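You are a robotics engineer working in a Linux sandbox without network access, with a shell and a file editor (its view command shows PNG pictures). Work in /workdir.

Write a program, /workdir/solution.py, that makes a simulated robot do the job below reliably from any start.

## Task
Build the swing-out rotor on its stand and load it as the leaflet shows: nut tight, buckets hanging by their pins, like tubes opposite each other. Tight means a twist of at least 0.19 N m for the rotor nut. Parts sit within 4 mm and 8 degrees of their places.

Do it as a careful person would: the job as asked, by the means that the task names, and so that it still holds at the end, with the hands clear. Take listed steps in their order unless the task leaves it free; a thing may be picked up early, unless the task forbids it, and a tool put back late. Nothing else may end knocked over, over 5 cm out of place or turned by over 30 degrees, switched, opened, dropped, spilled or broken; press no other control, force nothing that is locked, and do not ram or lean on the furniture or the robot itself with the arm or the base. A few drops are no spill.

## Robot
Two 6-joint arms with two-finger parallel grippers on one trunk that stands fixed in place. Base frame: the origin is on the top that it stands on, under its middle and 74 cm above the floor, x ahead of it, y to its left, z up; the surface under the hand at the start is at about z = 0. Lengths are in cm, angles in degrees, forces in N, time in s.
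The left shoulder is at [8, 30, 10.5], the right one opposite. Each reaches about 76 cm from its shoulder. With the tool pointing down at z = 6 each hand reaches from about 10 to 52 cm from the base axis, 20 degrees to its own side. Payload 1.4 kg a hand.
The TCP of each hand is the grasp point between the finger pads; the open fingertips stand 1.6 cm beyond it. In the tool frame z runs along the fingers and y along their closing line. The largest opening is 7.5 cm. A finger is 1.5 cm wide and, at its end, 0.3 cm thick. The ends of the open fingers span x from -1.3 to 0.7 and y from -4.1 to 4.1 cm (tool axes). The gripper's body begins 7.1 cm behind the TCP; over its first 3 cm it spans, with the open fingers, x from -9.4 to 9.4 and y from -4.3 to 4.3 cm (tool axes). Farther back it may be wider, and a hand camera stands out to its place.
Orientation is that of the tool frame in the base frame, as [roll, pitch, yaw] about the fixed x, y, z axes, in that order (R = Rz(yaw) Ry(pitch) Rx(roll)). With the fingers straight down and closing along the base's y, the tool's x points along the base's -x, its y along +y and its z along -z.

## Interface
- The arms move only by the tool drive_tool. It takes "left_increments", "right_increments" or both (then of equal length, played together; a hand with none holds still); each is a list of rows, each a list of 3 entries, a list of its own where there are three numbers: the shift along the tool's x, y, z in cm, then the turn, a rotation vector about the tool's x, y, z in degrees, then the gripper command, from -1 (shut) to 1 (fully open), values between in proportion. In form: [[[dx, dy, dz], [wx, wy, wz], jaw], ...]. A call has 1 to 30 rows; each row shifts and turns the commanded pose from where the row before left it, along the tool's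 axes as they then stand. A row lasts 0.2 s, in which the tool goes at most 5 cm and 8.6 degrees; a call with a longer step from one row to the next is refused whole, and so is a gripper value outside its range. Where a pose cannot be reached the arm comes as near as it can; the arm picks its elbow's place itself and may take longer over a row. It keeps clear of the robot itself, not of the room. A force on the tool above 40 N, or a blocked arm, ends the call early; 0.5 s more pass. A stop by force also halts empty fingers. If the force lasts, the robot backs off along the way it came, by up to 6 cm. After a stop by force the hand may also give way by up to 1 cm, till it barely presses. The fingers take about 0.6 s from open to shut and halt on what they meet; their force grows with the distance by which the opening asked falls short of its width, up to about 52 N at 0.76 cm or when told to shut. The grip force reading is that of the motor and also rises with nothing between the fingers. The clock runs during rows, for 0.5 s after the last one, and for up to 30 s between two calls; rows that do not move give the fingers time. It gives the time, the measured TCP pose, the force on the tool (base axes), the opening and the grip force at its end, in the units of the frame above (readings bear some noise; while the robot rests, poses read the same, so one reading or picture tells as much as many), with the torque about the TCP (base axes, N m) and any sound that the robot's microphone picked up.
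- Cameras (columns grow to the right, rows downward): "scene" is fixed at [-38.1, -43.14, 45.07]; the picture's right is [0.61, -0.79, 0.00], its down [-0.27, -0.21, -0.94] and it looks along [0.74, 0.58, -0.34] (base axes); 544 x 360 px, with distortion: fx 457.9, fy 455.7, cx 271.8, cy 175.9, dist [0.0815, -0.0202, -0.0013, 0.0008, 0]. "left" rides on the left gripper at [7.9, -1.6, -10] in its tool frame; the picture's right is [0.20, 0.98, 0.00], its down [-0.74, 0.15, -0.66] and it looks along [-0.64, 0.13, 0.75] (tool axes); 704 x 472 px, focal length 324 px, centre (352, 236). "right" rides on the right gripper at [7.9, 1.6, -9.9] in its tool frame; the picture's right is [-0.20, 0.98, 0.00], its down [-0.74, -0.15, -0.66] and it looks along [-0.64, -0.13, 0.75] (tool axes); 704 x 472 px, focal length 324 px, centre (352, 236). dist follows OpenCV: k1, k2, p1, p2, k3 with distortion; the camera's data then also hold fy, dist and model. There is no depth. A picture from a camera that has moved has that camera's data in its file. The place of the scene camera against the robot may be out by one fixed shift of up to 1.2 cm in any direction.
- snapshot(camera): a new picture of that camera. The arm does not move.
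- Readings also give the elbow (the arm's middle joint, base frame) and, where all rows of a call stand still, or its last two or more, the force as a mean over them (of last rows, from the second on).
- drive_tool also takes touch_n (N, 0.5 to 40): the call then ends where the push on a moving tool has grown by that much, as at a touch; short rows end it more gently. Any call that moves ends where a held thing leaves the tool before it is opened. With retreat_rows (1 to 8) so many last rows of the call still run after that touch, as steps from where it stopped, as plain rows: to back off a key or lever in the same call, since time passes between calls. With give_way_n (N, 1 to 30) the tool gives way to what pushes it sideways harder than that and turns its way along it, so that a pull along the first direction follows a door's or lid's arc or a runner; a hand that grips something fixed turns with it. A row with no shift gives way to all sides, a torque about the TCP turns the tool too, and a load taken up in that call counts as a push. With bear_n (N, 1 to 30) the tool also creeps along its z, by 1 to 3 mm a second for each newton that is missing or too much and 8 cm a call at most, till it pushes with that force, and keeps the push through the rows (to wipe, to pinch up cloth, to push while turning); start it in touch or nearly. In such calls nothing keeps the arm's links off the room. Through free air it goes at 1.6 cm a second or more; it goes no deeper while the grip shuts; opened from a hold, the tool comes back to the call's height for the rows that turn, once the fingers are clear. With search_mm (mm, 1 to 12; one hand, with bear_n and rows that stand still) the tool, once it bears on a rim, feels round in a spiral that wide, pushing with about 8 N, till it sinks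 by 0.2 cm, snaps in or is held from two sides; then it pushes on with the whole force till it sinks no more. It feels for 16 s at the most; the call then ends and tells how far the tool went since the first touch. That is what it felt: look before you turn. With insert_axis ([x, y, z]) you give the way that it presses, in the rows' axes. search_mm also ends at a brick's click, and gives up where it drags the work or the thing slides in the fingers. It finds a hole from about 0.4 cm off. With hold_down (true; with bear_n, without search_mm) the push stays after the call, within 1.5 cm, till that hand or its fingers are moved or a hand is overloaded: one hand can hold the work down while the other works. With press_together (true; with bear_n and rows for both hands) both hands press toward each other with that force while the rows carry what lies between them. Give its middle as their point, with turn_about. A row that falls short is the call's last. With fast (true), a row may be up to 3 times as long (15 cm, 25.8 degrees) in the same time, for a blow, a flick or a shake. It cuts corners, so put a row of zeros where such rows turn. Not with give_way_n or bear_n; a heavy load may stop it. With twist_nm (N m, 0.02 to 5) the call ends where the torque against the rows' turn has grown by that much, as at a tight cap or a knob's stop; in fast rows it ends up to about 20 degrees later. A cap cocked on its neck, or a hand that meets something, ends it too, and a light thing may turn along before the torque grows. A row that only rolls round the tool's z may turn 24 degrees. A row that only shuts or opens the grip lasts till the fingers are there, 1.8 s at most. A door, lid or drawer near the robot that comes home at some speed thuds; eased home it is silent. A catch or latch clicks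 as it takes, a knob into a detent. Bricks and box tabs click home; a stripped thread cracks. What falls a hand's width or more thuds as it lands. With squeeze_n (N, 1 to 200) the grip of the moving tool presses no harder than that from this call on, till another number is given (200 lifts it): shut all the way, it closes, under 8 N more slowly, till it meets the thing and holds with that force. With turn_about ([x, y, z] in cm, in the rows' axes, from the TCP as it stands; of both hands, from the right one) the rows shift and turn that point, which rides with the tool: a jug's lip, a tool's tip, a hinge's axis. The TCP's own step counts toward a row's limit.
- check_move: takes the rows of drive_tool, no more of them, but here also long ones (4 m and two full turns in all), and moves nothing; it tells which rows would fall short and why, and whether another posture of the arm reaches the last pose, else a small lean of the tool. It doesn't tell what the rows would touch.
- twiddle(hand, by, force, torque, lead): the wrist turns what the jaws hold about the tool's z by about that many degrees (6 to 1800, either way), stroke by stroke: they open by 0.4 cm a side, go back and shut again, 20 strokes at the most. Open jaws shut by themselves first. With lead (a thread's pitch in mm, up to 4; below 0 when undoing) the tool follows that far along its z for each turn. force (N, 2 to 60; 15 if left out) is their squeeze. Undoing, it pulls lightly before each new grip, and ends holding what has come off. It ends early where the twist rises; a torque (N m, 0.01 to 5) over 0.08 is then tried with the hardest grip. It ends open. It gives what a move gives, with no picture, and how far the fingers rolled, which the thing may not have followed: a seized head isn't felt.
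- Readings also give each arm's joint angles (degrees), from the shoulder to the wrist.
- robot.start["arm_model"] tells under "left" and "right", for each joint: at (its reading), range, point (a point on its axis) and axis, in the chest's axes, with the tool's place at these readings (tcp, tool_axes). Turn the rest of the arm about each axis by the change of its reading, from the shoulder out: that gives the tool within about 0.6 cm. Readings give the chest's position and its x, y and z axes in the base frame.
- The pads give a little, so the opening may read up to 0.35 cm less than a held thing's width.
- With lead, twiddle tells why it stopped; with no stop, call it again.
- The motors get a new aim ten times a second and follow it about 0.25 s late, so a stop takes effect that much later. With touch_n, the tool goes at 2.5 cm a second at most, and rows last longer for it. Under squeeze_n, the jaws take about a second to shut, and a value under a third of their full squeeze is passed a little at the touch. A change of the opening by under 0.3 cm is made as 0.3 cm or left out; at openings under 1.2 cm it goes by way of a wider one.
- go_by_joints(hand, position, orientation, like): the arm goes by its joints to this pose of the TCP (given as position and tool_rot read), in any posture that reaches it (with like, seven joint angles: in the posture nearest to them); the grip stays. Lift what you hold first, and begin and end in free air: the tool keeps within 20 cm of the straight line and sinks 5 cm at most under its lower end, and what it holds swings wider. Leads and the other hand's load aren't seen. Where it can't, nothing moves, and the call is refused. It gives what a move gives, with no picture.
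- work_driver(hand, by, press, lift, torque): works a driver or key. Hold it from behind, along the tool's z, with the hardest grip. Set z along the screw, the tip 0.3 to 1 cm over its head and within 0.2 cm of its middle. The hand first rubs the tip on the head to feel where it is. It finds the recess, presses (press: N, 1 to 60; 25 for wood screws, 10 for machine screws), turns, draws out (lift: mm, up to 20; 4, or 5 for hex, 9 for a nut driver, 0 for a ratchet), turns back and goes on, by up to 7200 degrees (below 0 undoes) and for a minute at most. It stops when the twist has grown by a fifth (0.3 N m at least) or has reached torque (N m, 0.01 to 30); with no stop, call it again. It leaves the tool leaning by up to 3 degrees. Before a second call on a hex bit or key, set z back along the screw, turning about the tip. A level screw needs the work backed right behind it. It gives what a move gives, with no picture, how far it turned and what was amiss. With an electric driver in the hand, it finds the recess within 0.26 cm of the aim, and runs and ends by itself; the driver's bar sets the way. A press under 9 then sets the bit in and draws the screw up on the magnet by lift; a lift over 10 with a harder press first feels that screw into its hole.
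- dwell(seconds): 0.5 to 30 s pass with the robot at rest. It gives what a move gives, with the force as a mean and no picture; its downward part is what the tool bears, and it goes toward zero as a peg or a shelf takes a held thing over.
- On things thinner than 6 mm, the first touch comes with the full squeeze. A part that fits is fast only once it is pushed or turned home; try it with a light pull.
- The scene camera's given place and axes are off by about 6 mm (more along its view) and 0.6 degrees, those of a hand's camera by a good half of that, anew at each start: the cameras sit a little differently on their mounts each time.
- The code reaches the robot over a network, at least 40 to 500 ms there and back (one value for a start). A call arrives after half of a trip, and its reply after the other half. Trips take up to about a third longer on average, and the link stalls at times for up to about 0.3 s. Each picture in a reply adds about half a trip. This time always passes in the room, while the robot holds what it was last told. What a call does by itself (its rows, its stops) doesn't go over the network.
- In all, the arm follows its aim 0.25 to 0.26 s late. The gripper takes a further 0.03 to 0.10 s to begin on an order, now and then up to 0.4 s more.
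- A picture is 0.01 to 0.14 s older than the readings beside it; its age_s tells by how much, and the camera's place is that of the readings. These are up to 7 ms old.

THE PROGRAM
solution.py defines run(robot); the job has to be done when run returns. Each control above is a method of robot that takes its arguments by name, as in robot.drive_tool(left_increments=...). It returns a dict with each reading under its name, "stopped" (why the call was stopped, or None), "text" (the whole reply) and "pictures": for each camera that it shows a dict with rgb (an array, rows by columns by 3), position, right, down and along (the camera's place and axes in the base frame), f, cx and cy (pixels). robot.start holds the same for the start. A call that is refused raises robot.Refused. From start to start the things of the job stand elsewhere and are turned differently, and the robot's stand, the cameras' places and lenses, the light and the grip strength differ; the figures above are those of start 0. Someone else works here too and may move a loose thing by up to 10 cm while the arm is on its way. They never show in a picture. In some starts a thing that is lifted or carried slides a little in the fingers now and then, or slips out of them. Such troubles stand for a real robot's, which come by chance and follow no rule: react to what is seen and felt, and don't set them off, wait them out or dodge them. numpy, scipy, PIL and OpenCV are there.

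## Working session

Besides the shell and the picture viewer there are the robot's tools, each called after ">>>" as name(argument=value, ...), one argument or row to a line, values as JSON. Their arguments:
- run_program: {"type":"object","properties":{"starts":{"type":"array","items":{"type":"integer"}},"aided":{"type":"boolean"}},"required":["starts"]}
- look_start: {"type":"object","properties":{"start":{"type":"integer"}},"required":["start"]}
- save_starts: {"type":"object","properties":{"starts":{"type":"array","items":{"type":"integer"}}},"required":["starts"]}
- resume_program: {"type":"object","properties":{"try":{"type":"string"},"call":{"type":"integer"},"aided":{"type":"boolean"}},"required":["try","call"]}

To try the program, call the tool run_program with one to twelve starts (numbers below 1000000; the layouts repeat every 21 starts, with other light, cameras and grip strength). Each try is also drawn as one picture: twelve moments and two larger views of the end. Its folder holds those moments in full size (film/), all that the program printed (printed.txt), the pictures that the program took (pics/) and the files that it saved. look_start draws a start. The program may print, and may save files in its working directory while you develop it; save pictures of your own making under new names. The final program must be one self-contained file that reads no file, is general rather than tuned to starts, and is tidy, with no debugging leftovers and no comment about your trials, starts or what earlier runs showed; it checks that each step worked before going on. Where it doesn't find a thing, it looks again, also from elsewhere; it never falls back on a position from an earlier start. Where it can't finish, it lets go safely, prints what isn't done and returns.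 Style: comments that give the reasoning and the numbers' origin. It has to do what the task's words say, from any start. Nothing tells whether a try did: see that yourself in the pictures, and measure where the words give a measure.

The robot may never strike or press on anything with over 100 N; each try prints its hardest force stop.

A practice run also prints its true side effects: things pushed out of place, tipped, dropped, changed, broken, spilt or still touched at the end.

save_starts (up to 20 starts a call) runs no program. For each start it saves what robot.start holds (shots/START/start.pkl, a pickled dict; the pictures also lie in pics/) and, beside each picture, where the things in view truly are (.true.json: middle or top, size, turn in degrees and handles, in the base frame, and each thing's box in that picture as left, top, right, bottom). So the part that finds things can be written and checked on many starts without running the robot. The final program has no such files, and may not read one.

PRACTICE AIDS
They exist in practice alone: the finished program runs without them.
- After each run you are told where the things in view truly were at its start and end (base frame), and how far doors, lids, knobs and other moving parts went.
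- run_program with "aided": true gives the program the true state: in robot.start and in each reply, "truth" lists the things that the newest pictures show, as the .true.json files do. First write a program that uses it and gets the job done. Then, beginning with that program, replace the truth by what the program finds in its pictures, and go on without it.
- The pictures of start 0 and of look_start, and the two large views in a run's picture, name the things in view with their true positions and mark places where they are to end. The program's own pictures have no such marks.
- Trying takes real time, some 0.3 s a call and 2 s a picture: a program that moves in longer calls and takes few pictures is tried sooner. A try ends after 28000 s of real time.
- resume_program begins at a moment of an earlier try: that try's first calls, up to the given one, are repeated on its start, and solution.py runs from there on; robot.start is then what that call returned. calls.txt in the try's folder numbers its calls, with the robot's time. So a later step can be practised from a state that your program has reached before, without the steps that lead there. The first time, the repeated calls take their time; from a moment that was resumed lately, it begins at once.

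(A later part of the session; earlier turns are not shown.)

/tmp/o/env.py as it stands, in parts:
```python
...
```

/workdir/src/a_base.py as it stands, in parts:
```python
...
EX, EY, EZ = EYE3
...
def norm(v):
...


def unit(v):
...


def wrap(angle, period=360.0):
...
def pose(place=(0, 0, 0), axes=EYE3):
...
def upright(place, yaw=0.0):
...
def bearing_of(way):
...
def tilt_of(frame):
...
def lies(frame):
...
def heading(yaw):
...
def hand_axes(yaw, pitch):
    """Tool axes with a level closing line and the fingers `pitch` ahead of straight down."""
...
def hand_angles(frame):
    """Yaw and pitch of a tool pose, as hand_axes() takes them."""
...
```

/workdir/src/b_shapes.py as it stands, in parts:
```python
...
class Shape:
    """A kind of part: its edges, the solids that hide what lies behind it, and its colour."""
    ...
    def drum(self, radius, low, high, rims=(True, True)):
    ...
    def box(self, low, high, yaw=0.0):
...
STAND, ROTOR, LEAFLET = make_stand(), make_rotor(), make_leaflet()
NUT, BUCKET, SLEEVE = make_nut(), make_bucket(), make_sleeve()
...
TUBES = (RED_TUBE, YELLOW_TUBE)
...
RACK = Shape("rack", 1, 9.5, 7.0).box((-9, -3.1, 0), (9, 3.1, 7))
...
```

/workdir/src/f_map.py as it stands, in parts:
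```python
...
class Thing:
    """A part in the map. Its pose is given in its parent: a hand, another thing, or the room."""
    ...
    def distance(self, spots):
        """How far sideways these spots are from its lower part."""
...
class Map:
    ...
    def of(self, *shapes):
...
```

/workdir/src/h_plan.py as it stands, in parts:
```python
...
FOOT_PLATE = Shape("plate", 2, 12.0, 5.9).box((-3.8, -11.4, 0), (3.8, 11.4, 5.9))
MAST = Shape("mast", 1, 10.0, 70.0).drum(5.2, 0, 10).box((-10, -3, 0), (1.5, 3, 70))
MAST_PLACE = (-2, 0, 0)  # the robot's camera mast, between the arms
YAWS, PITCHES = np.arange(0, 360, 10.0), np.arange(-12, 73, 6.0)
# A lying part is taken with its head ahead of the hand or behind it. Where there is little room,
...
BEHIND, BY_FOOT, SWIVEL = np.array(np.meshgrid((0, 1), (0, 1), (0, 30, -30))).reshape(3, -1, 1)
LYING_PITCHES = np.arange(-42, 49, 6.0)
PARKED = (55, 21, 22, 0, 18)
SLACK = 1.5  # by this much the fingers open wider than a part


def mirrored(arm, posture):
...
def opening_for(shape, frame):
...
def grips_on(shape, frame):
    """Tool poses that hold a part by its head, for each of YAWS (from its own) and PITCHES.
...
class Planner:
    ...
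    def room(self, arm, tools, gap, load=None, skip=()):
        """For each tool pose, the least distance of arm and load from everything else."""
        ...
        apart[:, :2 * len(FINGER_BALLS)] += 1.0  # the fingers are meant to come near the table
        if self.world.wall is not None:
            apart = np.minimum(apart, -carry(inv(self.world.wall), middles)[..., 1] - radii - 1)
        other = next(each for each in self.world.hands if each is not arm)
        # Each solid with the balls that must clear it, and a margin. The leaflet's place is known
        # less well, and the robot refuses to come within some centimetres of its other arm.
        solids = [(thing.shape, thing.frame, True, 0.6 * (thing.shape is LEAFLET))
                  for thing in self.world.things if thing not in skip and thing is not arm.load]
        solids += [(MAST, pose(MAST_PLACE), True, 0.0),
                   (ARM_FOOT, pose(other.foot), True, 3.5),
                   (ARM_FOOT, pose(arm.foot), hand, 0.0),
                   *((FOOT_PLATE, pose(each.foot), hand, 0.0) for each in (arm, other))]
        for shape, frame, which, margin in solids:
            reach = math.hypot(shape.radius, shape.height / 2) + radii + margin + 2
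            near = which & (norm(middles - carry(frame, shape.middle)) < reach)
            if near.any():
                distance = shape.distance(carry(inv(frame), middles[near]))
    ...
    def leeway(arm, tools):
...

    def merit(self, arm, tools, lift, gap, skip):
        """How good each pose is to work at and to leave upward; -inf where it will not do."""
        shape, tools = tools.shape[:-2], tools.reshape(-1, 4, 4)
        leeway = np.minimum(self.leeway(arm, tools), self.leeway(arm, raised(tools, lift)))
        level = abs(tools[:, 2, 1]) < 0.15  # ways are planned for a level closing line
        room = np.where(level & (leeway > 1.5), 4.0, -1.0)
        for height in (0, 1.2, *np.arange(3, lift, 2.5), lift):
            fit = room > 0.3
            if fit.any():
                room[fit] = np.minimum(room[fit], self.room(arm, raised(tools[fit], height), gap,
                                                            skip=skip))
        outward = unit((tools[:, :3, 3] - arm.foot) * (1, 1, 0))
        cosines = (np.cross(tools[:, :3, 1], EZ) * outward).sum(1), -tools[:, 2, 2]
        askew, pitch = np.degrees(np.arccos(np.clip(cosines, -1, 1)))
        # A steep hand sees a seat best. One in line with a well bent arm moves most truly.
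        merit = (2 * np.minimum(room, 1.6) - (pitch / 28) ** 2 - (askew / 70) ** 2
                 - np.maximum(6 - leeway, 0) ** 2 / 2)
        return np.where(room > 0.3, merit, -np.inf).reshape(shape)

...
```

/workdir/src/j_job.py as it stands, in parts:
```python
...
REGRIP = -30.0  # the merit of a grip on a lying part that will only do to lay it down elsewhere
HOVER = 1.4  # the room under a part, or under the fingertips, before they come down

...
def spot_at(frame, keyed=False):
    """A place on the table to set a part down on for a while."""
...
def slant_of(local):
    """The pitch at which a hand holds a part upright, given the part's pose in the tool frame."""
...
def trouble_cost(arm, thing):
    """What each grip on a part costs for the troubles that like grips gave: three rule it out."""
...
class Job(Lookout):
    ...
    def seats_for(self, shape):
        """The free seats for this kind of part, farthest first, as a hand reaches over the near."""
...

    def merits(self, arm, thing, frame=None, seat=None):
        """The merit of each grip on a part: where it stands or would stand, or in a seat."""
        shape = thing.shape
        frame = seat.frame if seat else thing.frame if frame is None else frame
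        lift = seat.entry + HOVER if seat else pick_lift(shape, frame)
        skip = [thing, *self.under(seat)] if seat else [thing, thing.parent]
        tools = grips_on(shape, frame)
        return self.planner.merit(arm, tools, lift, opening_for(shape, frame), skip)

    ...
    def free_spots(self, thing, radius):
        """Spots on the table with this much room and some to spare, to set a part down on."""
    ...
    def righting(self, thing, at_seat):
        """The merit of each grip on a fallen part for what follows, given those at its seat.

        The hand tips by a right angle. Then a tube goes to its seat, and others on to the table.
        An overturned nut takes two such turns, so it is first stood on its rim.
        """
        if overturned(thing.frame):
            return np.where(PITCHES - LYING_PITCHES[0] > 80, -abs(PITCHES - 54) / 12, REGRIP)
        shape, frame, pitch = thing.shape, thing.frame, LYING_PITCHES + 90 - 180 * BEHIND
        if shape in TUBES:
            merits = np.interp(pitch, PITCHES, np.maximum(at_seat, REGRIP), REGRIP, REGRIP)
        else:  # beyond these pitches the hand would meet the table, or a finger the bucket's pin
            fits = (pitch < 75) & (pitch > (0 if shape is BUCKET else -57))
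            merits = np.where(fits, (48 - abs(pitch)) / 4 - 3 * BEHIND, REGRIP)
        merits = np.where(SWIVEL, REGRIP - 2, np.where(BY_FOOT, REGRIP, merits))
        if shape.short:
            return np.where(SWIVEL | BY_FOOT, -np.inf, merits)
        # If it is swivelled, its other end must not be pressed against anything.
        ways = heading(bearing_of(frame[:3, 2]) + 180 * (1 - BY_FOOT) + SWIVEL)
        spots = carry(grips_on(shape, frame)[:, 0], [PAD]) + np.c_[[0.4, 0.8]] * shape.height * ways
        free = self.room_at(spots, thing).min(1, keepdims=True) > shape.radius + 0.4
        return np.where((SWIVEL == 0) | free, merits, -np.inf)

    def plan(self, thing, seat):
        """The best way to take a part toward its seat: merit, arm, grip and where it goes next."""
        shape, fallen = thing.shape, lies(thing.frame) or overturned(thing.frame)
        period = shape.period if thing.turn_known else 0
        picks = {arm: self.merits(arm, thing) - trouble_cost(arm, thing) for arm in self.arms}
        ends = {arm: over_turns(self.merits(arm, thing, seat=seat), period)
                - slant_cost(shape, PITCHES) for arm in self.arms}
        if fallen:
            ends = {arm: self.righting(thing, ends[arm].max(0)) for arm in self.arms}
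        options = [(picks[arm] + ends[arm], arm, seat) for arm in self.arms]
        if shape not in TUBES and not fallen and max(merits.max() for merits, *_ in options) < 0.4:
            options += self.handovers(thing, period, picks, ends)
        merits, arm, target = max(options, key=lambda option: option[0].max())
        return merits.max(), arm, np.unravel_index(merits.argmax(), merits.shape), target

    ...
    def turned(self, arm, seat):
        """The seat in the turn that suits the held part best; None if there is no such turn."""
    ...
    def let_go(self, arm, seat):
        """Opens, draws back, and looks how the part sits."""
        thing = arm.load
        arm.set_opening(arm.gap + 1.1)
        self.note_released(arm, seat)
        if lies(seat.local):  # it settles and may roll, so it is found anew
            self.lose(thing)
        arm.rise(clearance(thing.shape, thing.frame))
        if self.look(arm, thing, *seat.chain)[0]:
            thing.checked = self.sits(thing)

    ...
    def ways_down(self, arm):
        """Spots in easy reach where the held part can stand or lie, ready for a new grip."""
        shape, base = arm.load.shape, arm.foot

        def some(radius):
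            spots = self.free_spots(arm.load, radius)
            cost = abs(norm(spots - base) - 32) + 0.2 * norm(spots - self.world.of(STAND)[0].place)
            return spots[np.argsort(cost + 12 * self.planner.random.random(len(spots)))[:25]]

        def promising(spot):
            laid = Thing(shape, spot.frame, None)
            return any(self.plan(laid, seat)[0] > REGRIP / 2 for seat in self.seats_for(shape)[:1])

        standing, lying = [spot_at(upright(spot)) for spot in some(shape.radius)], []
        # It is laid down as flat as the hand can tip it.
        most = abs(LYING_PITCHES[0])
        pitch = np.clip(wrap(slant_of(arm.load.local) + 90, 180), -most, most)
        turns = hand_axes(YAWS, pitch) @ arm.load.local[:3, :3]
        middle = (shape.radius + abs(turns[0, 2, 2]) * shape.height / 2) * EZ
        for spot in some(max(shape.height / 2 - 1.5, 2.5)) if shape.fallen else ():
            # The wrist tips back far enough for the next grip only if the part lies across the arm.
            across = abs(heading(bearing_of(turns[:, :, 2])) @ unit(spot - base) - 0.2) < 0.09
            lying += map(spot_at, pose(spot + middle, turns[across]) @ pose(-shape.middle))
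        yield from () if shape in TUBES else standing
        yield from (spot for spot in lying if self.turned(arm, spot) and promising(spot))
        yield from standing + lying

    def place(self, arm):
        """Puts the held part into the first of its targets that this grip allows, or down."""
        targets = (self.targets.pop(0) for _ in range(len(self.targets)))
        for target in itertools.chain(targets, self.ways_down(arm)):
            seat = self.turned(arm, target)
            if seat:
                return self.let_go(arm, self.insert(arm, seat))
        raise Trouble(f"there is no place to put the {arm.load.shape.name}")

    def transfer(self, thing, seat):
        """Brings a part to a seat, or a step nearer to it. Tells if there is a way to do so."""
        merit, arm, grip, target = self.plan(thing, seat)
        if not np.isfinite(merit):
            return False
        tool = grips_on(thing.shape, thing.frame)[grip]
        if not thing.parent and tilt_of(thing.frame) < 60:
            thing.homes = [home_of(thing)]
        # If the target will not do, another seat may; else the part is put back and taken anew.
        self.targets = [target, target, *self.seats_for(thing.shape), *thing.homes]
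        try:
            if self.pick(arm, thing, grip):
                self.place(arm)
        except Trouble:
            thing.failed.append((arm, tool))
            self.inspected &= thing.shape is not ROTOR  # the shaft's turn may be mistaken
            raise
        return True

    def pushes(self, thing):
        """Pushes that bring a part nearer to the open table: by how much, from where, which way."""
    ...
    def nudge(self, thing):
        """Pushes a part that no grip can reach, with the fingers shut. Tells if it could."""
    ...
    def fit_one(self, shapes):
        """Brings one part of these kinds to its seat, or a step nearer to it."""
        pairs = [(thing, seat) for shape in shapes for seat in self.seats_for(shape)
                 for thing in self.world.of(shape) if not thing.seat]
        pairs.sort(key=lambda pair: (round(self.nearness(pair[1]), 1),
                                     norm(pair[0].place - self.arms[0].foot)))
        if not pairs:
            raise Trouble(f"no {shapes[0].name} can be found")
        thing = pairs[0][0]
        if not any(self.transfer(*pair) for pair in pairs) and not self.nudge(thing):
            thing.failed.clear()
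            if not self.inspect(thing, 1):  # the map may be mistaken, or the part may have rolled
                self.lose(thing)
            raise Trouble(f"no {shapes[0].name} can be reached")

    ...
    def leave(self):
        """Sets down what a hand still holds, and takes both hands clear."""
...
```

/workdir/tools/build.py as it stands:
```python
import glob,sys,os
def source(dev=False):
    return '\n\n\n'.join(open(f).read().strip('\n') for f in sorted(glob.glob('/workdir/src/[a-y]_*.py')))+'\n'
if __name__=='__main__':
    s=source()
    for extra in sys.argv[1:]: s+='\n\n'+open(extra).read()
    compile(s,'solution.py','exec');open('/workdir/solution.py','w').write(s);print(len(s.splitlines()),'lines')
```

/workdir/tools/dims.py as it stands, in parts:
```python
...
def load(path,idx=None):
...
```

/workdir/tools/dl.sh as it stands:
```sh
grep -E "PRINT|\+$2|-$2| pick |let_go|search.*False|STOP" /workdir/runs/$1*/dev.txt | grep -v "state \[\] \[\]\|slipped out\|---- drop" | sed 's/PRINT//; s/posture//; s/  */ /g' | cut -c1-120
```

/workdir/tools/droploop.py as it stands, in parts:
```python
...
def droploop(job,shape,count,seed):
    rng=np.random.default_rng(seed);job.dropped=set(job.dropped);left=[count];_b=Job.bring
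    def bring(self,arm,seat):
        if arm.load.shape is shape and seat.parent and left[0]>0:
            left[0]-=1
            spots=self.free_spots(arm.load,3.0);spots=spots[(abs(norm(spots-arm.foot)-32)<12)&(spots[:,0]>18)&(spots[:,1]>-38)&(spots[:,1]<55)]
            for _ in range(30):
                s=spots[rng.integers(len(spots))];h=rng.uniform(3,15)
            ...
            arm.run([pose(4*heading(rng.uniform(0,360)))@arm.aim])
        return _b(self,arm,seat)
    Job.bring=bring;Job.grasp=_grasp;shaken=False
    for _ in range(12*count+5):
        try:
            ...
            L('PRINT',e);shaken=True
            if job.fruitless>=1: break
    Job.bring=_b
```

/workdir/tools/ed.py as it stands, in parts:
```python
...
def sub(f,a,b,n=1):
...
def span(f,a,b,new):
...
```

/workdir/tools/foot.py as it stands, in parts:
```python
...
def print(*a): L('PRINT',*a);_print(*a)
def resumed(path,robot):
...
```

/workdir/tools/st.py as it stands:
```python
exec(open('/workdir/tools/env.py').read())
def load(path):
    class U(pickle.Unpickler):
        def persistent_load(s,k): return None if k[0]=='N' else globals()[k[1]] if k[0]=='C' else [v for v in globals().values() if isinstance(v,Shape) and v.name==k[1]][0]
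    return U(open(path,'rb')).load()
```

```bash
cd /workdir && cat > /tmp/e.py <<'E'
exec(open('/workdir/tools/ed.py').read())
sub('j_job.py','''        if shape in TUBES:
            merits = np.interp(pitch, PITCHES, np.maximum(at_seat, REGRIP), REGRIP, REGRIP)
        else:''','''        if shape.short:
            lean = np.maximum(abs(pitch) - LOW_PITCH, 0)
            return np.where(SWIVEL | BY_FOOT, -np.inf, np.where(lean < LEAN, -lean / 8, REGRIP))
        if shape in TUBES:
            merits = np.interp(pitch, PITCHES, np.maximum(at_seat, REGRIP), REGRIP, REGRIP)
        else:''')
sub('j_job.py','''        if shape.short:
            return np.where(SWIVEL | BY_FOOT, -np.inf, merits)
''','')
sub('j_job.py','PITCHES - LYING_PITCHES[0] > 80','PITCHES + LOW_PITCH > 80')
sub('j_job.py','''HOVER = 1.4 ''','''LOW_PITCH = 42.0  # so far can a hand tip either way with its fingertips at the table
LEAN = 26.0  # a nut that is let go with up to 37 degrees of lean drops on to its boss
HOVER = 1.4 ''')
span('j_job.py','''        shape, base = arm.load.shape, arm.foot
''','''    def place(self, arm):''','''        shape, base, slant = arm.load.shape, arm.foot, slant_of(arm.load.local)

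        def some(radius):
            spots = self.free_spots(arm.load, radius)
            cost = (abs(norm(spots - base) - 32) + 0.2 * norm(spots - self.world.of(STAND)[0].place)
                    + 2 * np.maximum(28 - norm(spots - MAST_PLACE), 0))
            return spots[np.argsort(cost + 12 * self.planner.random.random(len(spots)))[:25]]

        def promising(spot):
            laid = Thing(shape, spot.frame, None)
            return any(self.plan(laid, seat)[0] > REGRIP / 2 for seat in self.seats_for(shape)[:1])

        standing, lying = [spot_at(upright(spot)) for spot in some(shape.radius)], []
        # It is laid down as flat as the hand can tip it, unless it will right itself.
        leaning = shape.short and 2 < abs(slant) - LOW_PITCH < LEAN + 6
        pitch = np.clip(slant if leaning else wrap(slant + 90, 180), -LOW_PITCH, LOW_PITCH)
        turns = hand_axes(YAWS, pitch) @ arm.load.local[:3, :3]
        middle = (norm(turns[0, :2, 2]) * shape.radius + abs(turns[0, 2, 2]) * shape.middle[2]) * EZ
        for spot in some(max(shape.height / 2 - 1.5, 2.5)) if shape.fallen else ():
            # The wrist tips back far enough for the next grip only if the part lies across the arm.
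            across = abs(heading(bearing_of(turns[:, :, 2])) @ unit(spot - base) - 0.2) < 0.09
            lying += map(spot_at, pose(spot + middle, turns[across]) @ pose(-shape.middle))
        yield from lying if leaning else () if shape in TUBES else standing
        yield from (spot for spot in lying if self.turned(arm, spot) and promising(spot))
        yield from standing + lying

''')
sub('j_job.py','if lies(seat.local):  # it settles','if tilt_of(seat.local) > 1:  # it settles')
sub('h_plan.py','''MAST = Shape("mast", 1, 10.0, 70.0).drum(5.2, 0, 10).box((-10, -3, 0), (1.5, 3, 70))
MAST_PLACE = (-2, 0, 0)  # the robot's camera mast, between the arms
''','''RAIL = Shape("rail", 1, 20.0, 4.5).box((-3, -19, 0), (7, 19, 4.5))  # likewise, between the arms
MAST = Shape("mast", 1, 10.0, 70.0).drum(5.2, 0, 10).box((-10, -3, 0), (1.5, 3, 70))
MAST_PLACE = (-2, 0, 0)  # the robot's camera mast, on that rail
''')
sub('h_plan.py','solids += [(MAST, pose(MAST_PLACE), True, 0.0),','solids += [(MAST, pose(MAST_PLACE), True, 0.0), (RAIL, pose(MAST_PLACE), hand, 0.0),')
E
python3 /tmp/e.py; cat tools/ed.py; grep -n "def ways_down" -A36 src/j_job.py; cat src/b_shapes.py | sed -n 1,135p
```

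```text
import os;os.chdir('/workdir/src')
def sub(f,a,b,n=1):
    s=open(f).read();assert s.count(a)>=1,(f,a);open(f,'w').write(s.replace(a,b,n))
def span(f,a,b,new):
    s=open(f).read();i=s.index(a);j=s.index(b,i) if b else len(s);open(f,'w').write(s[:i]+new+s[j:])
470:    def ways_down(self, arm):
471-        """Spots in easy reach where the held part can stand or lie, ready for a new grip."""
472-        shape, base, slant = arm.load.shape, arm.foot, slant_of(arm.load.local)
473-
474-        def some(radius):
475-            spots = self.free_spots(arm.load, radius)
476-            cost = (abs(norm(spots - base) - 32) + 0.2 * norm(spots - self.world.of(STAND)[0].place)
477-                    + 2 * np.maximum(28 - norm(spots - MAST_PLACE), 0))
478-            return spots[np.argsort(cost + 12 * self.planner.random.random(len(spots)))[:25]]
479-
480-        def promising(spot):
481-            laid = Thing(shape, spot.frame, None)
482-            return any(self.plan(laid, seat)[0] > REGRIP / 2 for seat in self.seats_for(shape)[:1])
483-
484-        standing, lying = [spot_at(upright(spot)) for spot in some(shape.radius)], []
485-        # It is laid down as flat as the hand can tip it, unless it will right itself.
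486-        leaning = shape.short and 2 < abs(slant) - LOW_PITCH < LEAN + 6
487-        pitch = np.clip(slant if leaning else wrap(slant + 90, 180), -LOW_PITCH, LOW_PITCH)
488-        turns = hand_axes(YAWS, pitch) @ arm.load.local[:3, :3]
489-        middle = (norm(turns[0, :2, 2]) * shape.radius + abs(turns[0, 2, 2]) * shape.middle[2]) * EZ
490-        for spot in some(max(shape.height / 2 - 1.5, 2.5)) if shape.fallen else ():
491-            # The wrist tips back far enough for the next grip only if the part lies across the arm.
492-            across = abs(heading(bearing_of(turns[:, :, 2])) @ unit(spot - base) - 0.2) < 0.09
493-            lying += map(spot_at, pose(spot + middle, turns[across]) @ pose(-shape.middle))
494-        yield from lying if leaning else () if shape in TUBES else standing
495-        yield from (spot for spot in lying if self.turned(arm, spot) and promising(spot))
496-        yield from standing + lying
497-
498-    def place(self, arm):
499-        """Puts the held part into the first of its targets that this grip allows, or down."""
500-        targets = (self.targets.pop(0) for _ in range(len(self.targets)))
501-        for target in itertools.chain(targets, self.ways_down(arm)):
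502-            seat = self.turned(arm, target)
503-            if seat:
504-                return self.let_go(arm, self.insert(arm, seat))
505-        raise Trouble(f"there is no place to put the {arm.load.shape.name}")
506-
# ---------------------------------------------------------------------------- the parts' shapes
# The sizes were measured in close-up pictures of the parts.

def ring(radius, z, count, start=0.0, sweep=360.0):
    return radius * heading(start + sweep * (np.arange(count) + 0.5) / count) + z * EZ


def corners(half_x, half_y, z):
    return [(x * half_x, y * half_y, z) for x, y in ((1, 1), (-1, 1), (-1, -1), (1, -1), (1, 1))]


def slab(start, way, low, high):
    """Where a ray enters and leaves the space between two parallel planes."""
    way = np.where(abs(way) < 1e-9, 1e-9, way)
    a, b = (low - start) / way, (high - start) / way
    return np.minimum(a, b), np.maximum(a, b)


class Shape:
    """A kind of part: its edges, the solids that hide what lies behind it, and its colour."""

    def __init__(self, name, count, radius, height, colour=None, period=0.0, spacing=0.1):
        self.name, self.count, self.radius, self.height = name, count, radius, height
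        self.colour = colour  # ranges of log(R/G), log(B/G) and log(G), against the table's
        self.period = period  # the turn after which it looks the same again; 0 if it is round
        self.spacing = spacing
        self.middle = self.landmark = height / 2 * EZ  # the landmark is what pictures fix best
        self.fixed = np.zeros((0, 7))  # point, tangent, and 1 for an edge that shows the turn
        self.walls, self.drums, self.boxes = [], np.zeros((0, 3)), np.zeros((0, 2, 3))
        self.inside = self.outside = None
        self.axes, self.level = EZ[None], height / 2  # its axis and its middle's height, at rest
        self.fallen, self.lying = None, False  # its look when it lies; whether this is that look
        self.short = height < 2 * radius

    def circle(self, radius, z, frame=np.eye(4), keyed=False):
        points = ring(radius, 0, int(2 * math.pi * radius / self.spacing))
        tangents = unit(np.cross(EZ, points)) @ frame[:3, :3].T
        self.fixed = np.r_[self.fixed, np.c_[carry(frame, points + z * EZ), tangents,
                                             np.full(len(points), keyed)]]
        return self

    def samples(self, a, b, keyed):
        count = max(2, int(norm(b - a) / self.spacing))
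        return np.c_[a + np.outer((np.arange(count) + 0.5) / count, b - a),
                     np.tile([*unit(b - a), keyed], (count, 1))]

    def path(self, points, yaw=0.0):
        points = carry(upright((0, 0, 0), yaw), points)
        self.fixed = np.vstack([self.fixed, *(self.samples(a, b, True)
                                              for a, b in zip(points, points[1:]))])
        return self

    def solid(self, radius, low, high):
        """A round part whose edges are too faint or hidden to be measured."""
        self.drums = np.r_[self.drums, [(radius, low, high)]]
        return self

    def wall(self, radii, heights, frame=np.eye(4), keyed=False):
        """A round wall or a cone, from one radius and height to another."""
        self.walls.append((np.broadcast_to(radii, 2), np.array(heights), frame, keyed))
        return self

    def drum(self, radius, low, high, rims=(True, True)):
        self.wall(radius, (low, high))
        for z in itertools.compress((low, high), rims):
            self.circle(radius, z)
        return self.solid(radius, low, high)

    def box(self, low, high, yaw=0.0):
        ends = carry(upright((0, 0, 0), yaw), [low, high])
        self.boxes = np.r_[self.boxes, [[ends.min(0), ends.max(0)]]]
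        return self

    def probes(self, inside, foot, head, bottom=0.0):
        """Points that show its colour and points that do not, for a view along its own x."""
        sides = [(0, s * (r + 0.55), z) for s in (1, -1)
                 for r, z in np.linspace((foot, bottom), (head, self.height), 5)]
        self.inside = np.vstack([ring(r, z, 8) for r, z in inside])
        self.outside = np.r_[sides, ring(head + 0.7, self.height, 5, -75, 150),
                             ring(foot + 0.7, bottom, 5, 105, 150)]
        return self

    def topples(self, foot, head, inside, colour=None):
        """Tells how it looks when it lies on two rims, each given as (radius, height)."""
        incline = (head[0] - foot[0]) / (head[1] - foot[1])
        fallen = self.fallen = Shape(self.name, 0, self.radius, self.height, colour or self.colour)
        fallen.probes(inside, foot[0], head[0])
        fallen.outside = np.r_[fallen.outside[:10], np.outer((-2.5, self.height + 2.5), EZ)]
        fallen.axes, fallen.lying = unit(ring(1, incline, 36)), True
        fallen.level = foot[0] + incline * (self.height / 2 - foot[1])
        return self

    def edges(self, eye):
        """The fixed edges, and the outlines of the round walls as seen from the eye."""
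        found = [self.fixed]
        for radii, heights, frame, keyed in self.walls:
            x, y, z = carry(inv(frame), eye)
            at_eye = radii[0] + (z - heights[0]) * (radii[1] - radii[0]) / (heights[1] - heights[0])
            if math.hypot(x, y) > abs(at_eye):
                graze = math.acos(at_eye / math.hypot(x, y))
                for side in heading(np.degrees(math.atan2(y, x) + np.r_[graze, -graze])):
                    ends = np.outer(radii, side) + np.outer(heights, EZ)
                    found.append(self.samples(*carry(frame, ends), keyed))
        return np.vstack(found)

    def hides(self, points, eye, margin):
        """Which points its solids, grown by the margin, hide from the eye."""
        way = eye - points
        radius, low, high = self.drums.T[:, :, None]
        a = (way[:, :2] ** 2).sum(1) + 1e-12
        b = (points[:, :2] * way[:, :2]).sum(1)
        root = b * b - a * ((points[:, :2] ** 2).sum(1) - (radius + margin) ** 2)
        half = np.sqrt(np.maximum(root, 0))
        enter, leave = slab(points[:, 2], way[:, 2], low - margin, high + margin)
        hidden = (np.maximum(np.maximum(enter, (-b - half) / a), 0)
                  < np.minimum(np.minimum(leave, (half - b) / a), 1)).any(0)
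        enter, leave = slab(points, way, self.boxes[:, :1] - margin, self.boxes[:, 1:] + margin)
        return hidden | (np.maximum(enter.max(2), 0) < np.minimum(leave.min(2), 1)).any(0)

    def distance(self, points):
        """How far points in its own frame are from its solids."""
        radius, low, high = self.drums.T[:, :, None]
        beyond = np.stack([norm(points[:, :2]) - radius,
                           np.maximum(low - points[:, 2], points[:, 2] - high)], -1)
        past = np.maximum(self.boxes[:, :1] - points, points - self.boxes[:, 1:])
        return np.r_[norm(np.maximum(beyond, 0)), norm(np.maximum(past, 0))].min(0)


SHOULDER, SHAFT_TOP, STUD_TOP = 6.6, 10.25, 12.5  # heights on the stand
FORK_RADIUS, FORK_FLOOR, PIN_HEIGHT, PIN_RADIUS = 6.36, 0.4, 5.8, 0.3
BOSS = 0.6  # the height of the nut's
TUBE_FOOT = 0.6  # the height of a tube's tip in the rack
PALE = ((0.018, 0.09), (0.0, 0.09))  # bare metal is neutral, and the table a little green
```

```bash
cd /workdir && cat > /tmp/exp.py <<'E'
def main(robot):
    job=resumed('044_start214/190',robot);droploop(job,NUT,9,1);job.leave()
E
sed -i 's/for _ in range(12\*count+5)/for _ in range(6*count+5)/' tools/droploop.py
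python3 tools/build.py tools/foot.py tools/rig.py tools/droploop.py /tmp/exp.py
```

```text
2883 lines
```

>>> resume_program(
  try="044_start214",
  call=190,
  aided=true,
)

```text
start 214: the program ran to its end; ended at 909 s after 310 calls; force stops 0; side effects: none; picture: runs/053_start214/film.png
truly, at the start (base frame, cm): rotor stand middle [33.0, 8.2, 6.3], turned -2.0 degrees; collar middle [51.0, -27.4, 0.6], turned -93.0 degrees; rotor middle [22.0, 31.2, 1.3], turned 162.0 degrees; thick washer middle [20.2, -4.8, 0.4], turned -47.0 degrees; swing bucket middle [25.1, 45.9, 4.0], turned 155.0 degrees; tube sleeve middle [23.9, -11.9, 4.3], turned -96.0 degrees; yellow tube middle [45.4, -4.9, 6.6], turned -84.0 degrees; swing bucket middle [37.1, 49.8, 4.0], turned -57.0 degrees; tube sleeve middle [21.4, -24.6, 4.3], turned -102.0 degrees; red tube middle [46.8, -18.1, 6.6], turned -84.0 degrees; swing bucket middle [54.6, 36.4, 4.0], turned 44.0 degrees; tube sleeve middle [28.1, -5.7, 4.3], turned -168.0 degrees; yellow tube middle [45.9, -9.3, 6.6], turned -84.0 degrees; swing bucket middle [41.6, 31.7, 4.0], turned 136.0 degrees; tube sleeve middle [34.5, -32.6, 4.3], turned -121.0 degrees; red tube middle [46.3, -13.7, 6.6], turned -84.0 degrees
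truly, at the end (base frame, cm): rotor stand middle [33.0, 8.2, 6.3], turned -2.0 degrees; rotor middle [33.0, 8.2, 9.1], turned 85.0 degrees; thick washer middle [33.0, 8.2, 10.8], turned -6.0 degrees; tube sleeve middle [23.9, -11.9, 4.3], turned -96.0 degrees; yellow tube middle [45.4, -4.9, 6.6], turned -84.0 degrees; swing bucket middle [37.1, 49.8, 4.0], turned -57.0 degrees; tube sleeve middle [21.4, -24.6, 4.3], turned -102.0 degrees; red tube middle [46.8, -18.1, 6.6], turned -84.0 degrees; swing bucket middle [54.6, 36.4, 4.0], turned 44.0 degrees; tube sleeve middle [28.1, -5.7, 4.3], turned -168.0 degrees; yellow tube middle [45.9, -9.3, 6.6], turned -84.0 degrees; swing bucket middle [41.6, 31.7, 4.0], turned 136.0 degrees; tube sleeve middle [34.5, -32.6, 4.3], turned -121.0 degrees; red tube middle [46.3, -13.7, 6.6], turned -84.0 degrees; rotor nut middle [42.2, -13.5, 0.9], turned 12.0 degrees
```

```bash
cd /workdir; bash tools/dl.sh 053 nut | head -90
```

```text
 190 state [('nut[ 15.8 -19.8 -0. ]', 'tilt 0')] []
 201 pick R nut[ 15.6 -19.8 9.3] (5,6) -> True gap 3.09 [ 48. 14. 11. -82. 24.]
 202 rig: lets go of nut at [ 34.4 -18.2 14. ]
 206 state [] [([15.8, -19.7, 0.9], 0)]
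 208 look#3 r +nut[ 42.3 -13.6 -0. ]
 208 no nut can be reached
 211 state [] [([42.2, -13.5, 0.9], 0)]
 213 look#4 r +nut[ 42.3 -13.7 -0. ]
 213 no nut can be reached
 216 state [] [([42.2, -13.5, 0.9], 0)]
 218 look#5 r +nut[ 42.3 -13.6 -0. ]
 218 no nut can be reached
 221 state [] [([42.2, -13.5, 0.9], 0)]
 223 look#6 r +nut[ 42.3 -13.7 -0. ]
 223 no nut can be reached
 226 state [] [([42.2, -13.5, 0.9], 0)]
 228 look#7 r +nut[ 42.3 -13.6 -0. ]
 228 no nut can be reached
 231 state [] [([42.2, -13.5, 0.9], 0)]
 233 look#8 r +nut[ 42.3 -13.7 -0. ]
 233 no nut can be reached
 236 state [] [([42.2, -13.5, 0.9], 0)]
 238 look#9 r +nut[ 42.3 -13.7 -0. ]
 238 no nut can be reached
 241 state [] [([42.2, -13.5, 0.9], 0)]
 243 look#10 r +nut[ 42.3 -13.6 -0. ]
 243 no nut can be reached
 246 state [] [([42.2, -13.5, 0.9], 0)]
 248 look#11 r +nut[ 42.3 -13.7 -0. ]
 248 no nut can be reached
 251 state [] [([42.2, -13.5, 0.9], 0)]
 253 look#12 r +nut[ 42.3 -13.6 -0. ]
 253 no nut can be reached
 256 state [] [([42.2, -13.5, 0.9], 0)]
 258 look#13 r +nut[ 42.3 -13.6 -0. ]
 258 no nut can be reached
 261 state [] [([42.2, -13.5, 0.9], 0)]
 263 look#14 r +nut[ 42.3 -13.6 -0. ]
 263 no nut can be reached
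 266 state [] [([42.2, -13.5, 0.9], 0)]
 268 look#15 r +nut[ 42.3 -13.6 -0. ]
 268 no nut can be reached
 271 state [] [([42.2, -13.5, 0.9], 0)]
 273 look#16 r +nut[ 42.3 -13.7 -0. ]
 273 no nut can be reached
 276 state [] [([42.2, -13.5, 0.9], 0)]
 278 look#17 r +nut[ 42.3 -13.7 -0. ]
 278 no nut can be reached
 281 state [] [([42.2, -13.5, 0.9], 0)]
 283 look#18 r +nut[ 42.3 -13.6 -0. ]
 283 no nut can be reached
 286 state [] [([42.2, -13.5, 0.9], 0)]
 288 look#19 r +nut[ 42.3 -13.6 -0. ]
 288 no nut can be reached
 291 state [] [([42.2, -13.5, 0.9], 0)]
 293 look#20 r +nut[ 42.3 -13.6 -0. ]
 293 no nut can be reached
 296 state [] [([42.2, -13.5, 0.9], 0)]
 298 look#21 r +nut[ 42.3 -13.6 -0. ]
 298 no nut can be reached
 301 state [] [([42.2, -13.5, 0.9], 0)]
 303 look#22 r +nut[ 42.3 -13.6 -0. ]
 303 no nut can be reached
 306 state [] [([42.2, -13.5, 0.9], 0)]
 308 look#23 r +nut[ 42.3 -13.6 -0. ]
 308 no nut can be reached
 311 state [] [([42.2, -13.5, 0.9], 0)]
 313 look#24 r +nut[ 42.3 -13.6 -0. ]
 313 no nut can be reached
 316 state [] [([42.2, -13.5, 0.9], 0)]
 318 look#25 r +nut[ 42.3 -13.7 -0. ]
 318 no nut can be reached
 321 state [] [([42.2, -13.5, 0.9], 0)]
 323 look#26 r +nut[ 42.3 -13.7 -0. ]
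 323 no nut can be reached
 326 state [] [([42.2, -13.5, 0.9], 0)]
 328 look#27 r +nut[ 42.3 -13.7 -0. ]
 328 no nut can be reached
 331 state [] [([42.2, -13.5, 0.9], 0)]
 333 look#28 r +nut[ 42.3 -13.7 -0. ]
 333 no nut can be reached
 336 state [] [([42.2, -13.5, 0.9], 0)]
 338 look#29 r +nut[ 42.3 -13.7 -0. ]
 338 no nut can be reached
 341 state [] [([42.2, -13.5, 0.9], 0)]
 343 look#30 r +nut[ 42.3 -13.7 -0. ]
 343 no nut can be reached
 346 state [] [([42.2, -13.5, 0.9], 0)]
 348 look#31 r +nut[ 42.3 -13.7 -0. ]
 348 no nut can be reached
```

```bash
cd /workdir && ls runs/053_start214/state* | head -5; cat tools/bl.py; cat > /tmp/t.py <<'E'
exec(open('/workdir/tools/st.py').read())
job=load(sorted(glob.glob('runs/053_start214/state*'))[2])
w=job.world
print([(t.shape.name,t.place) for t in w.things])
nut=Thing(NUT,upright((42.3,-13.6,0)),None)
for arm in job.arms:
    tools=grips_on(NUT,nut.frame).reshape(-1,4,4)
    lw=job.planner.leeway(arm,tools);room=job.planner.room(arm,tools,opening_for(NUT,nut.frame))
    room[lw<1.5]=-9
    for k in np.argsort(-room)[:5]: print(arm.side,np.round(hand_angles(tools[k])),room[k],lw[k])
print(len(list(job.pushes(nut))))
for p in job.pushes(nut): print(p)
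print(RACK.boxes,RACK.drums,w.of(RACK)[0].frame, w.of(RACK)[0].distance(np.array([[42.3,-13.6,0]])))
E
python3 /tmp/t.py; python3 tools/show.py 053 3 4
```

```text
runs/053_start214/state0190.pkl
runs/053_start214/state0206.pkl
runs/053_start214/state0211.pkl
runs/053_start214/state0216.pkl
runs/053_start214/state0221.pkl
exec(open('/workdir/tools/st.py').read())
def before(run,n):
    """world, arm, wanted, picture of look n, as they were before it"""
    run=glob.glob('/workdir/runs/%s*'%run)[0]
    w,a,wanted,ls=load(run+'/before%03d.pkl'%n)
    d=pickle.load(open(run+'/look%03d.pkl'%n,'rb'))['data'];d['rgb']=cv2.imread(run+'/p%03d.png'%n)[...,::-1].copy()
    p=Picture(d,a);p.rgb=d['rgb'];return w,a,wanted,p
[('leaflet', array([65.74,  0.65, -0.13])), ('stand', array([33.04,  8.19,  0.03])), ('bucket', array([37.21, 50.16, -0.01])), ('bucket', array([25.09, 46.23, -0.  ])), ('rotor', array([33.02,  8.19,  7.89])), ('yellow tube', array([46.15, -9.45,  0.6 ])), ('sleeve', array([28.15, -5.77,  0.05])), ('bucket', array([41.77, 31.83, -0.01])), ('yellow tube', array([45.42, -5.22,  0.67])), ('bucket', array([54.81, 36.65, -0.01])), ('sleeve', array([ 34.62, -32.92,   0.01])), ('sleeve', array([ 21.45, -24.86,   0.02])), ('collar', array([33.12,  8.2 ,  6.64])), ('sleeve', array([ 23.92, -11.97,   0.04])), ('red tube', array([ 46.6 , -13.83,   0.61])), ('red tube', array([ 47.03, -18.19,   0.61])), ('rack', array([ 46.3 , -11.67,   0.  ])), ('washer', array([33.  ,  8.21, 10.43]))]
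left [10. 48.] 0.18093028661126304 5.114417138588584
left [10. 42.] 0.1327559475234525 3.3168546181462033
left [-0. 48.] 0.019787312835481352 8.363550907518709
left [-0. 42.] -0.04615142848952025 6.669447896988515
left [-10.  48.] -0.3231871115564329 10.48420516058115
right [10. 48.] 0.18093028661126304 22.318045324447766
right [10. 42.] 0.1327559475234525 21.019250307633897
right [-0. 48.] 0.019787312835481352 21.77457075731123
right [-0. 42.] -0.04615142848952025 20.550777891969005
right [20. 48.] -0.22988745707857 22.5744474228371
18
(np.float64(1.10914518390247), array([ 44.23, -11.3 ,   0.  ]), array([-2.25, -2.68,  0.  ]))
(np.float64(1.9636572568228132), array([ 44.23, -11.3 ,   0.  ]), array([-3.86, -4.6 ,  0.  ]))
(np.float64(1.10914518390247), array([ 44.23, -11.3 ,   0.  ]), array([-2.25, -2.68,  0.  ]))
(np.float64(1.9636572568228132), array([ 44.23, -11.3 ,   0.  ]), array([-3.86, -4.6 ,  0.  ]))
(np.float64(1.10914518390247), array([ 44.23, -11.3 ,   0.  ]), array([-2.25, -2.68,  0.  ]))
(np.float64(1.9636572568228132), array([ 44.23, -11.3 ,   0.  ]), array([-3.86, -4.6 ,  0.  ]))
(np.float64(1.829352828270295), array([ 43.33, -10.78,   0.  ]), array([-1.2 , -3.29,  0.  ]))
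(np.float64(3.4993999418437873), array([ 43.33, -10.78,   0.  ]), array([-2.05, -5.64,  0.  ]))
(np.float64(1.829352828270295), array([ 43.33, -10.78,   0.  ]), array([-1.2 , -3.29,  0.  ]))
(np.float64(3.4993999418437873), array([ 43.33, -10.78,   0.  ]), array([-2.05, -5.64,  0.  ]))
(np.float64(1.829352828270295), array([ 43.33, -10.78,   0.  ]), array([-1.2 , -3.29,  0.  ]))
(np.float64(3.4993999418437873), array([ 43.33, -10.78,   0.  ]), array([-2.05, -5.64,  0.  ]))
(np.float64(2.318923649136771), array([ 42.3, -10.6,   0. ]), array([-0. , -3.5,  0. ]))
(np.float64(4.587092555047931), array([ 42.3, -10.6,   0. ]), array([-0., -6.,  0.]))
(np.float64(2.318923649136771), array([ 42.3, -10.6,   0. ]), array([-0. , -3.5,  0. ]))
(np.float64(4.587092555047931), array([ 42.3, -10.6,   0. ]), array([-0., -6.,  0.]))
(np.float64(2.318923649136771), array([ 42.3, -10.6,   0. ]), array([-0. , -3.5,  0. ]))
(np.float64(4.587092555047931), array([ 42.3, -10.6,   0. ]), array([-0., -6.,  0.]))
[[[-9.  -3.1  0. ]
  [ 9.   3.1  7. ]]] [] [[ -0.12  -0.99   0.    46.3 ]
 [  0.99  -0.12   0.   -11.67]
 [  0.     0.     1.     0.  ]
 [  0.     0.     0.     1.  ]] [1.1]
```

View /workdir/pics/show.png

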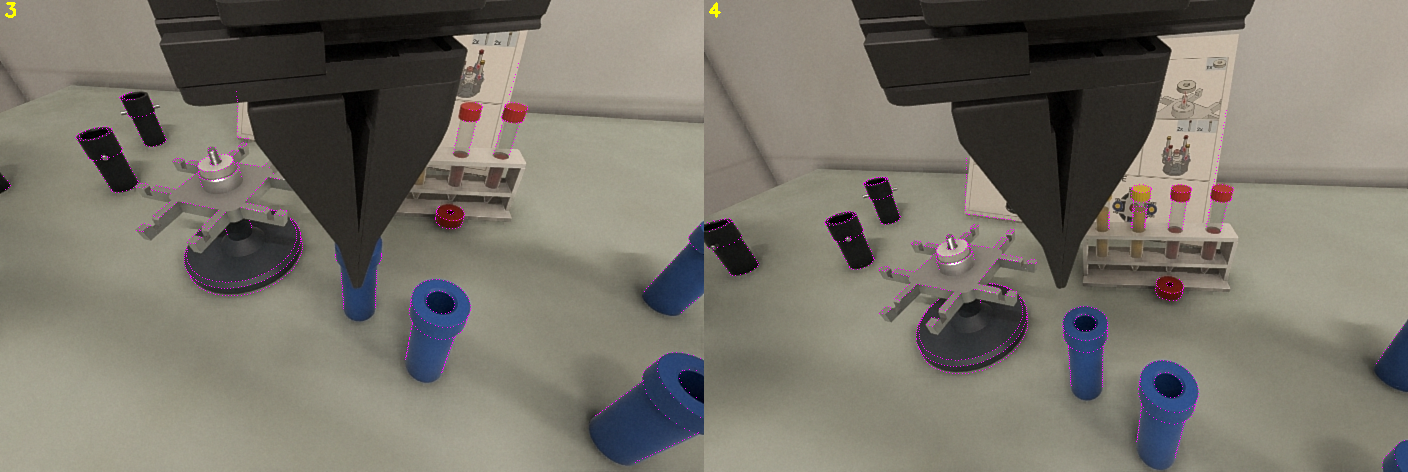

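```bash
cd /workdir && cat > /tmp/e.py <<'E'
exec(open('/workdir/tools/ed.py').read())
sub('h_plan.py','def merit(self, arm, tools, lift, gap, skip):','def merit(self, arm, tools, lift, gap, skip, spare=SPARE):')
sub('h_plan.py','fit = room > 0.3','fit = room > spare')
sub('h_plan.py','np.where(room > 0.3, merit','np.where(room > spare, merit')
sub('h_plan.py','SLACK = 1.5  # by this much the fingers open wider than a part\n','SLACK = 1.5  # by this much the fingers open wider than a part\nSPARE = 0.3  # the least room round a hand at work: a little more than the map may be off\n')
sub('j_job.py','def merits(self, arm, thing, frame=None, seat=None):','def merits(self, arm, thing, frame=None, seat=None, spare=SPARE):')
sub('j_job.py','opening_for(shape, frame), skip)','opening_for(shape, frame), skip, spare)')
sub('j_job.py','def plan(self, thing, seat):','def plan(self, thing, seat, spare=SPARE):')
sub('j_job.py','''        picks = {arm: self.merits(arm, thing) - trouble_cost(arm, thing) for arm in self.arms}
''','''        picks = {arm: self.merits(arm, thing, spare=spare) - trouble_cost(arm, thing)
                 for arm in self.arms}
''')
sub('j_job.py','def transfer(self, thing, seat):','def transfer(self, thing, seat, spare=SPARE):')
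sub('j_job.py','merit, arm, grip, target = self.plan(thing, seat)','merit, arm, grip, target = self.plan(thing, seat, spare)')
sub('j_job.py','''        thing = pairs[0][0]
        if not any(self.transfer(*pair) for pair in pairs) and not self.nudge(thing):
''','''        thing, seat = pairs[0]
        # As a last resort, the fingers may brush what a fallen part has come to rest against.
        if not (any(self.transfer(*pair) for pair in pairs) or self.nudge(thing)
                or self.transfer(thing, seat, spare=-0.15)):
''')
E
python3 /tmp/e.py
sed -i "s/if job.fruitless>=1: break/bad=bad+1 if 'reached' in str(e) else 0\n            if job.fruitless>=1 or bad>2: break/; s/Job.bring=bring;Job.grasp=_grasp;shaken=False/Job.bring=bring;Job.grasp=_grasp;shaken=False;bad=0/" tools/droploop.py
grep -n "transfer\|plan\b\|merit" tools/foot.py tools/rig.py tools/sim.py tools/drops.py | head -20
python3 tools/build.py tools/foot.py tools/rig.py tools/droploop.py /tmp/exp.py
```

```text
tools/foot.py:26:for n in 'plan inspect insert let_go survey tighten stroke_for recover search check review'.split(): trace(Job,n)
tools/foot.py:104:    L(' '.join('%s/%.0f'%(_d(t),t.merit)+('y%.0f'%yaw_of(t.frame) if t.shape.period and t.turn_known else '') for t in self.world.things),[s.name for s in self.missing()])
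tools/sim.py:21:        arm.w=GRIPS[thing.shape].width-0.1;self.pk=(thing.place.round().astype(int)[:2].tolist(),self.planner.posture(arm,grips_on(thing.shape,thing.frame)[grip]).round().astype(int)[[1,3,4]].tolist(),self.merits(arm,thing)[grip]);return Job.pick(self,arm,thing,grip,*a)
tools/drops.py:49:                elif not any(J.transfer(t,seat) for seat in J.seats_for(t.shape)[:2]):
2888 lines
```

>>> resume_program(
  try="044_start214",
  call=190,
  aided=true,
)

```text
start 214: the program ran to its end; ended at 1134 s after 389 calls; force stops 0; side effects: none; picture: runs/054_start214/film.png
truly, at the start (base frame, cm): rotor stand middle [33.0, 8.2, 6.3], turned -2.0 degrees; collar middle [51.0, -27.4, 0.6], turned -93.0 degrees; rotor middle [22.0, 31.2, 1.3], turned 162.0 degrees; thick washer middle [20.2, -4.8, 0.4], turned -47.0 degrees; swing bucket middle [25.1, 45.9, 4.0], turned 155.0 degrees; tube sleeve middle [23.9, -11.9, 4.3], turned -96.0 degrees; yellow tube middle [45.4, -4.9, 6.6], turned -84.0 degrees; swing bucket middle [37.1, 49.8, 4.0], turned -57.0 degrees; tube sleeve middle [21.4, -24.6, 4.3], turned -102.0 degrees; red tube middle [46.8, -18.1, 6.6], turned -84.0 degrees; swing bucket middle [54.6, 36.4, 4.0], turned 44.0 degrees; tube sleeve middle [28.1, -5.7, 4.3], turned -168.0 degrees; yellow tube middle [45.9, -9.3, 6.6], turned -84.0 degrees; swing bucket middle [41.6, 31.7, 4.0], turned 136.0 degrees; tube sleeve middle [34.5, -32.6, 4.3], turned -121.0 degrees; red tube middle [46.3, -13.7, 6.6], turned -84.0 degrees
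truly, at the end (base frame, cm): rotor stand middle [33.0, 8.2, 6.3], turned -2.0 degrees; rotor middle [33.0, 8.2, 9.1], turned 85.0 degrees; thick washer middle [33.0, 8.2, 10.8], turned -6.0 degrees; swing bucket middle [25.1, 45.9, 4.0], turned 155.0 degrees; tube sleeve middle [23.9, -11.9, 4.3], turned -96.0 degrees; yellow tube middle [45.4, -4.9, 6.6], turned -84.0 degrees; swing bucket middle [36.8, 50.0, 4.0], turned -55.0 degrees; tube sleeve middle [21.4, -24.6, 4.3], turned -102.0 degrees; red tube middle [46.8, -18.1, 6.6], turned -84.0 degrees; swing bucket middle [54.6, 36.4, 4.0], turned 44.0 degrees; tube sleeve middle [28.1, -5.7, 4.3], turned -168.0 degrees; yellow tube middle [45.9, -9.3, 6.6], turned -84.0 degrees; swing bucket middle [41.2, 31.9, 4.0], turned 134.0 degrees; tube sleeve middle [34.5, -32.6, 4.3], turned -121.0 degrees; red tube middle [46.4, -13.7, 6.6], turned -84.0 degrees
```

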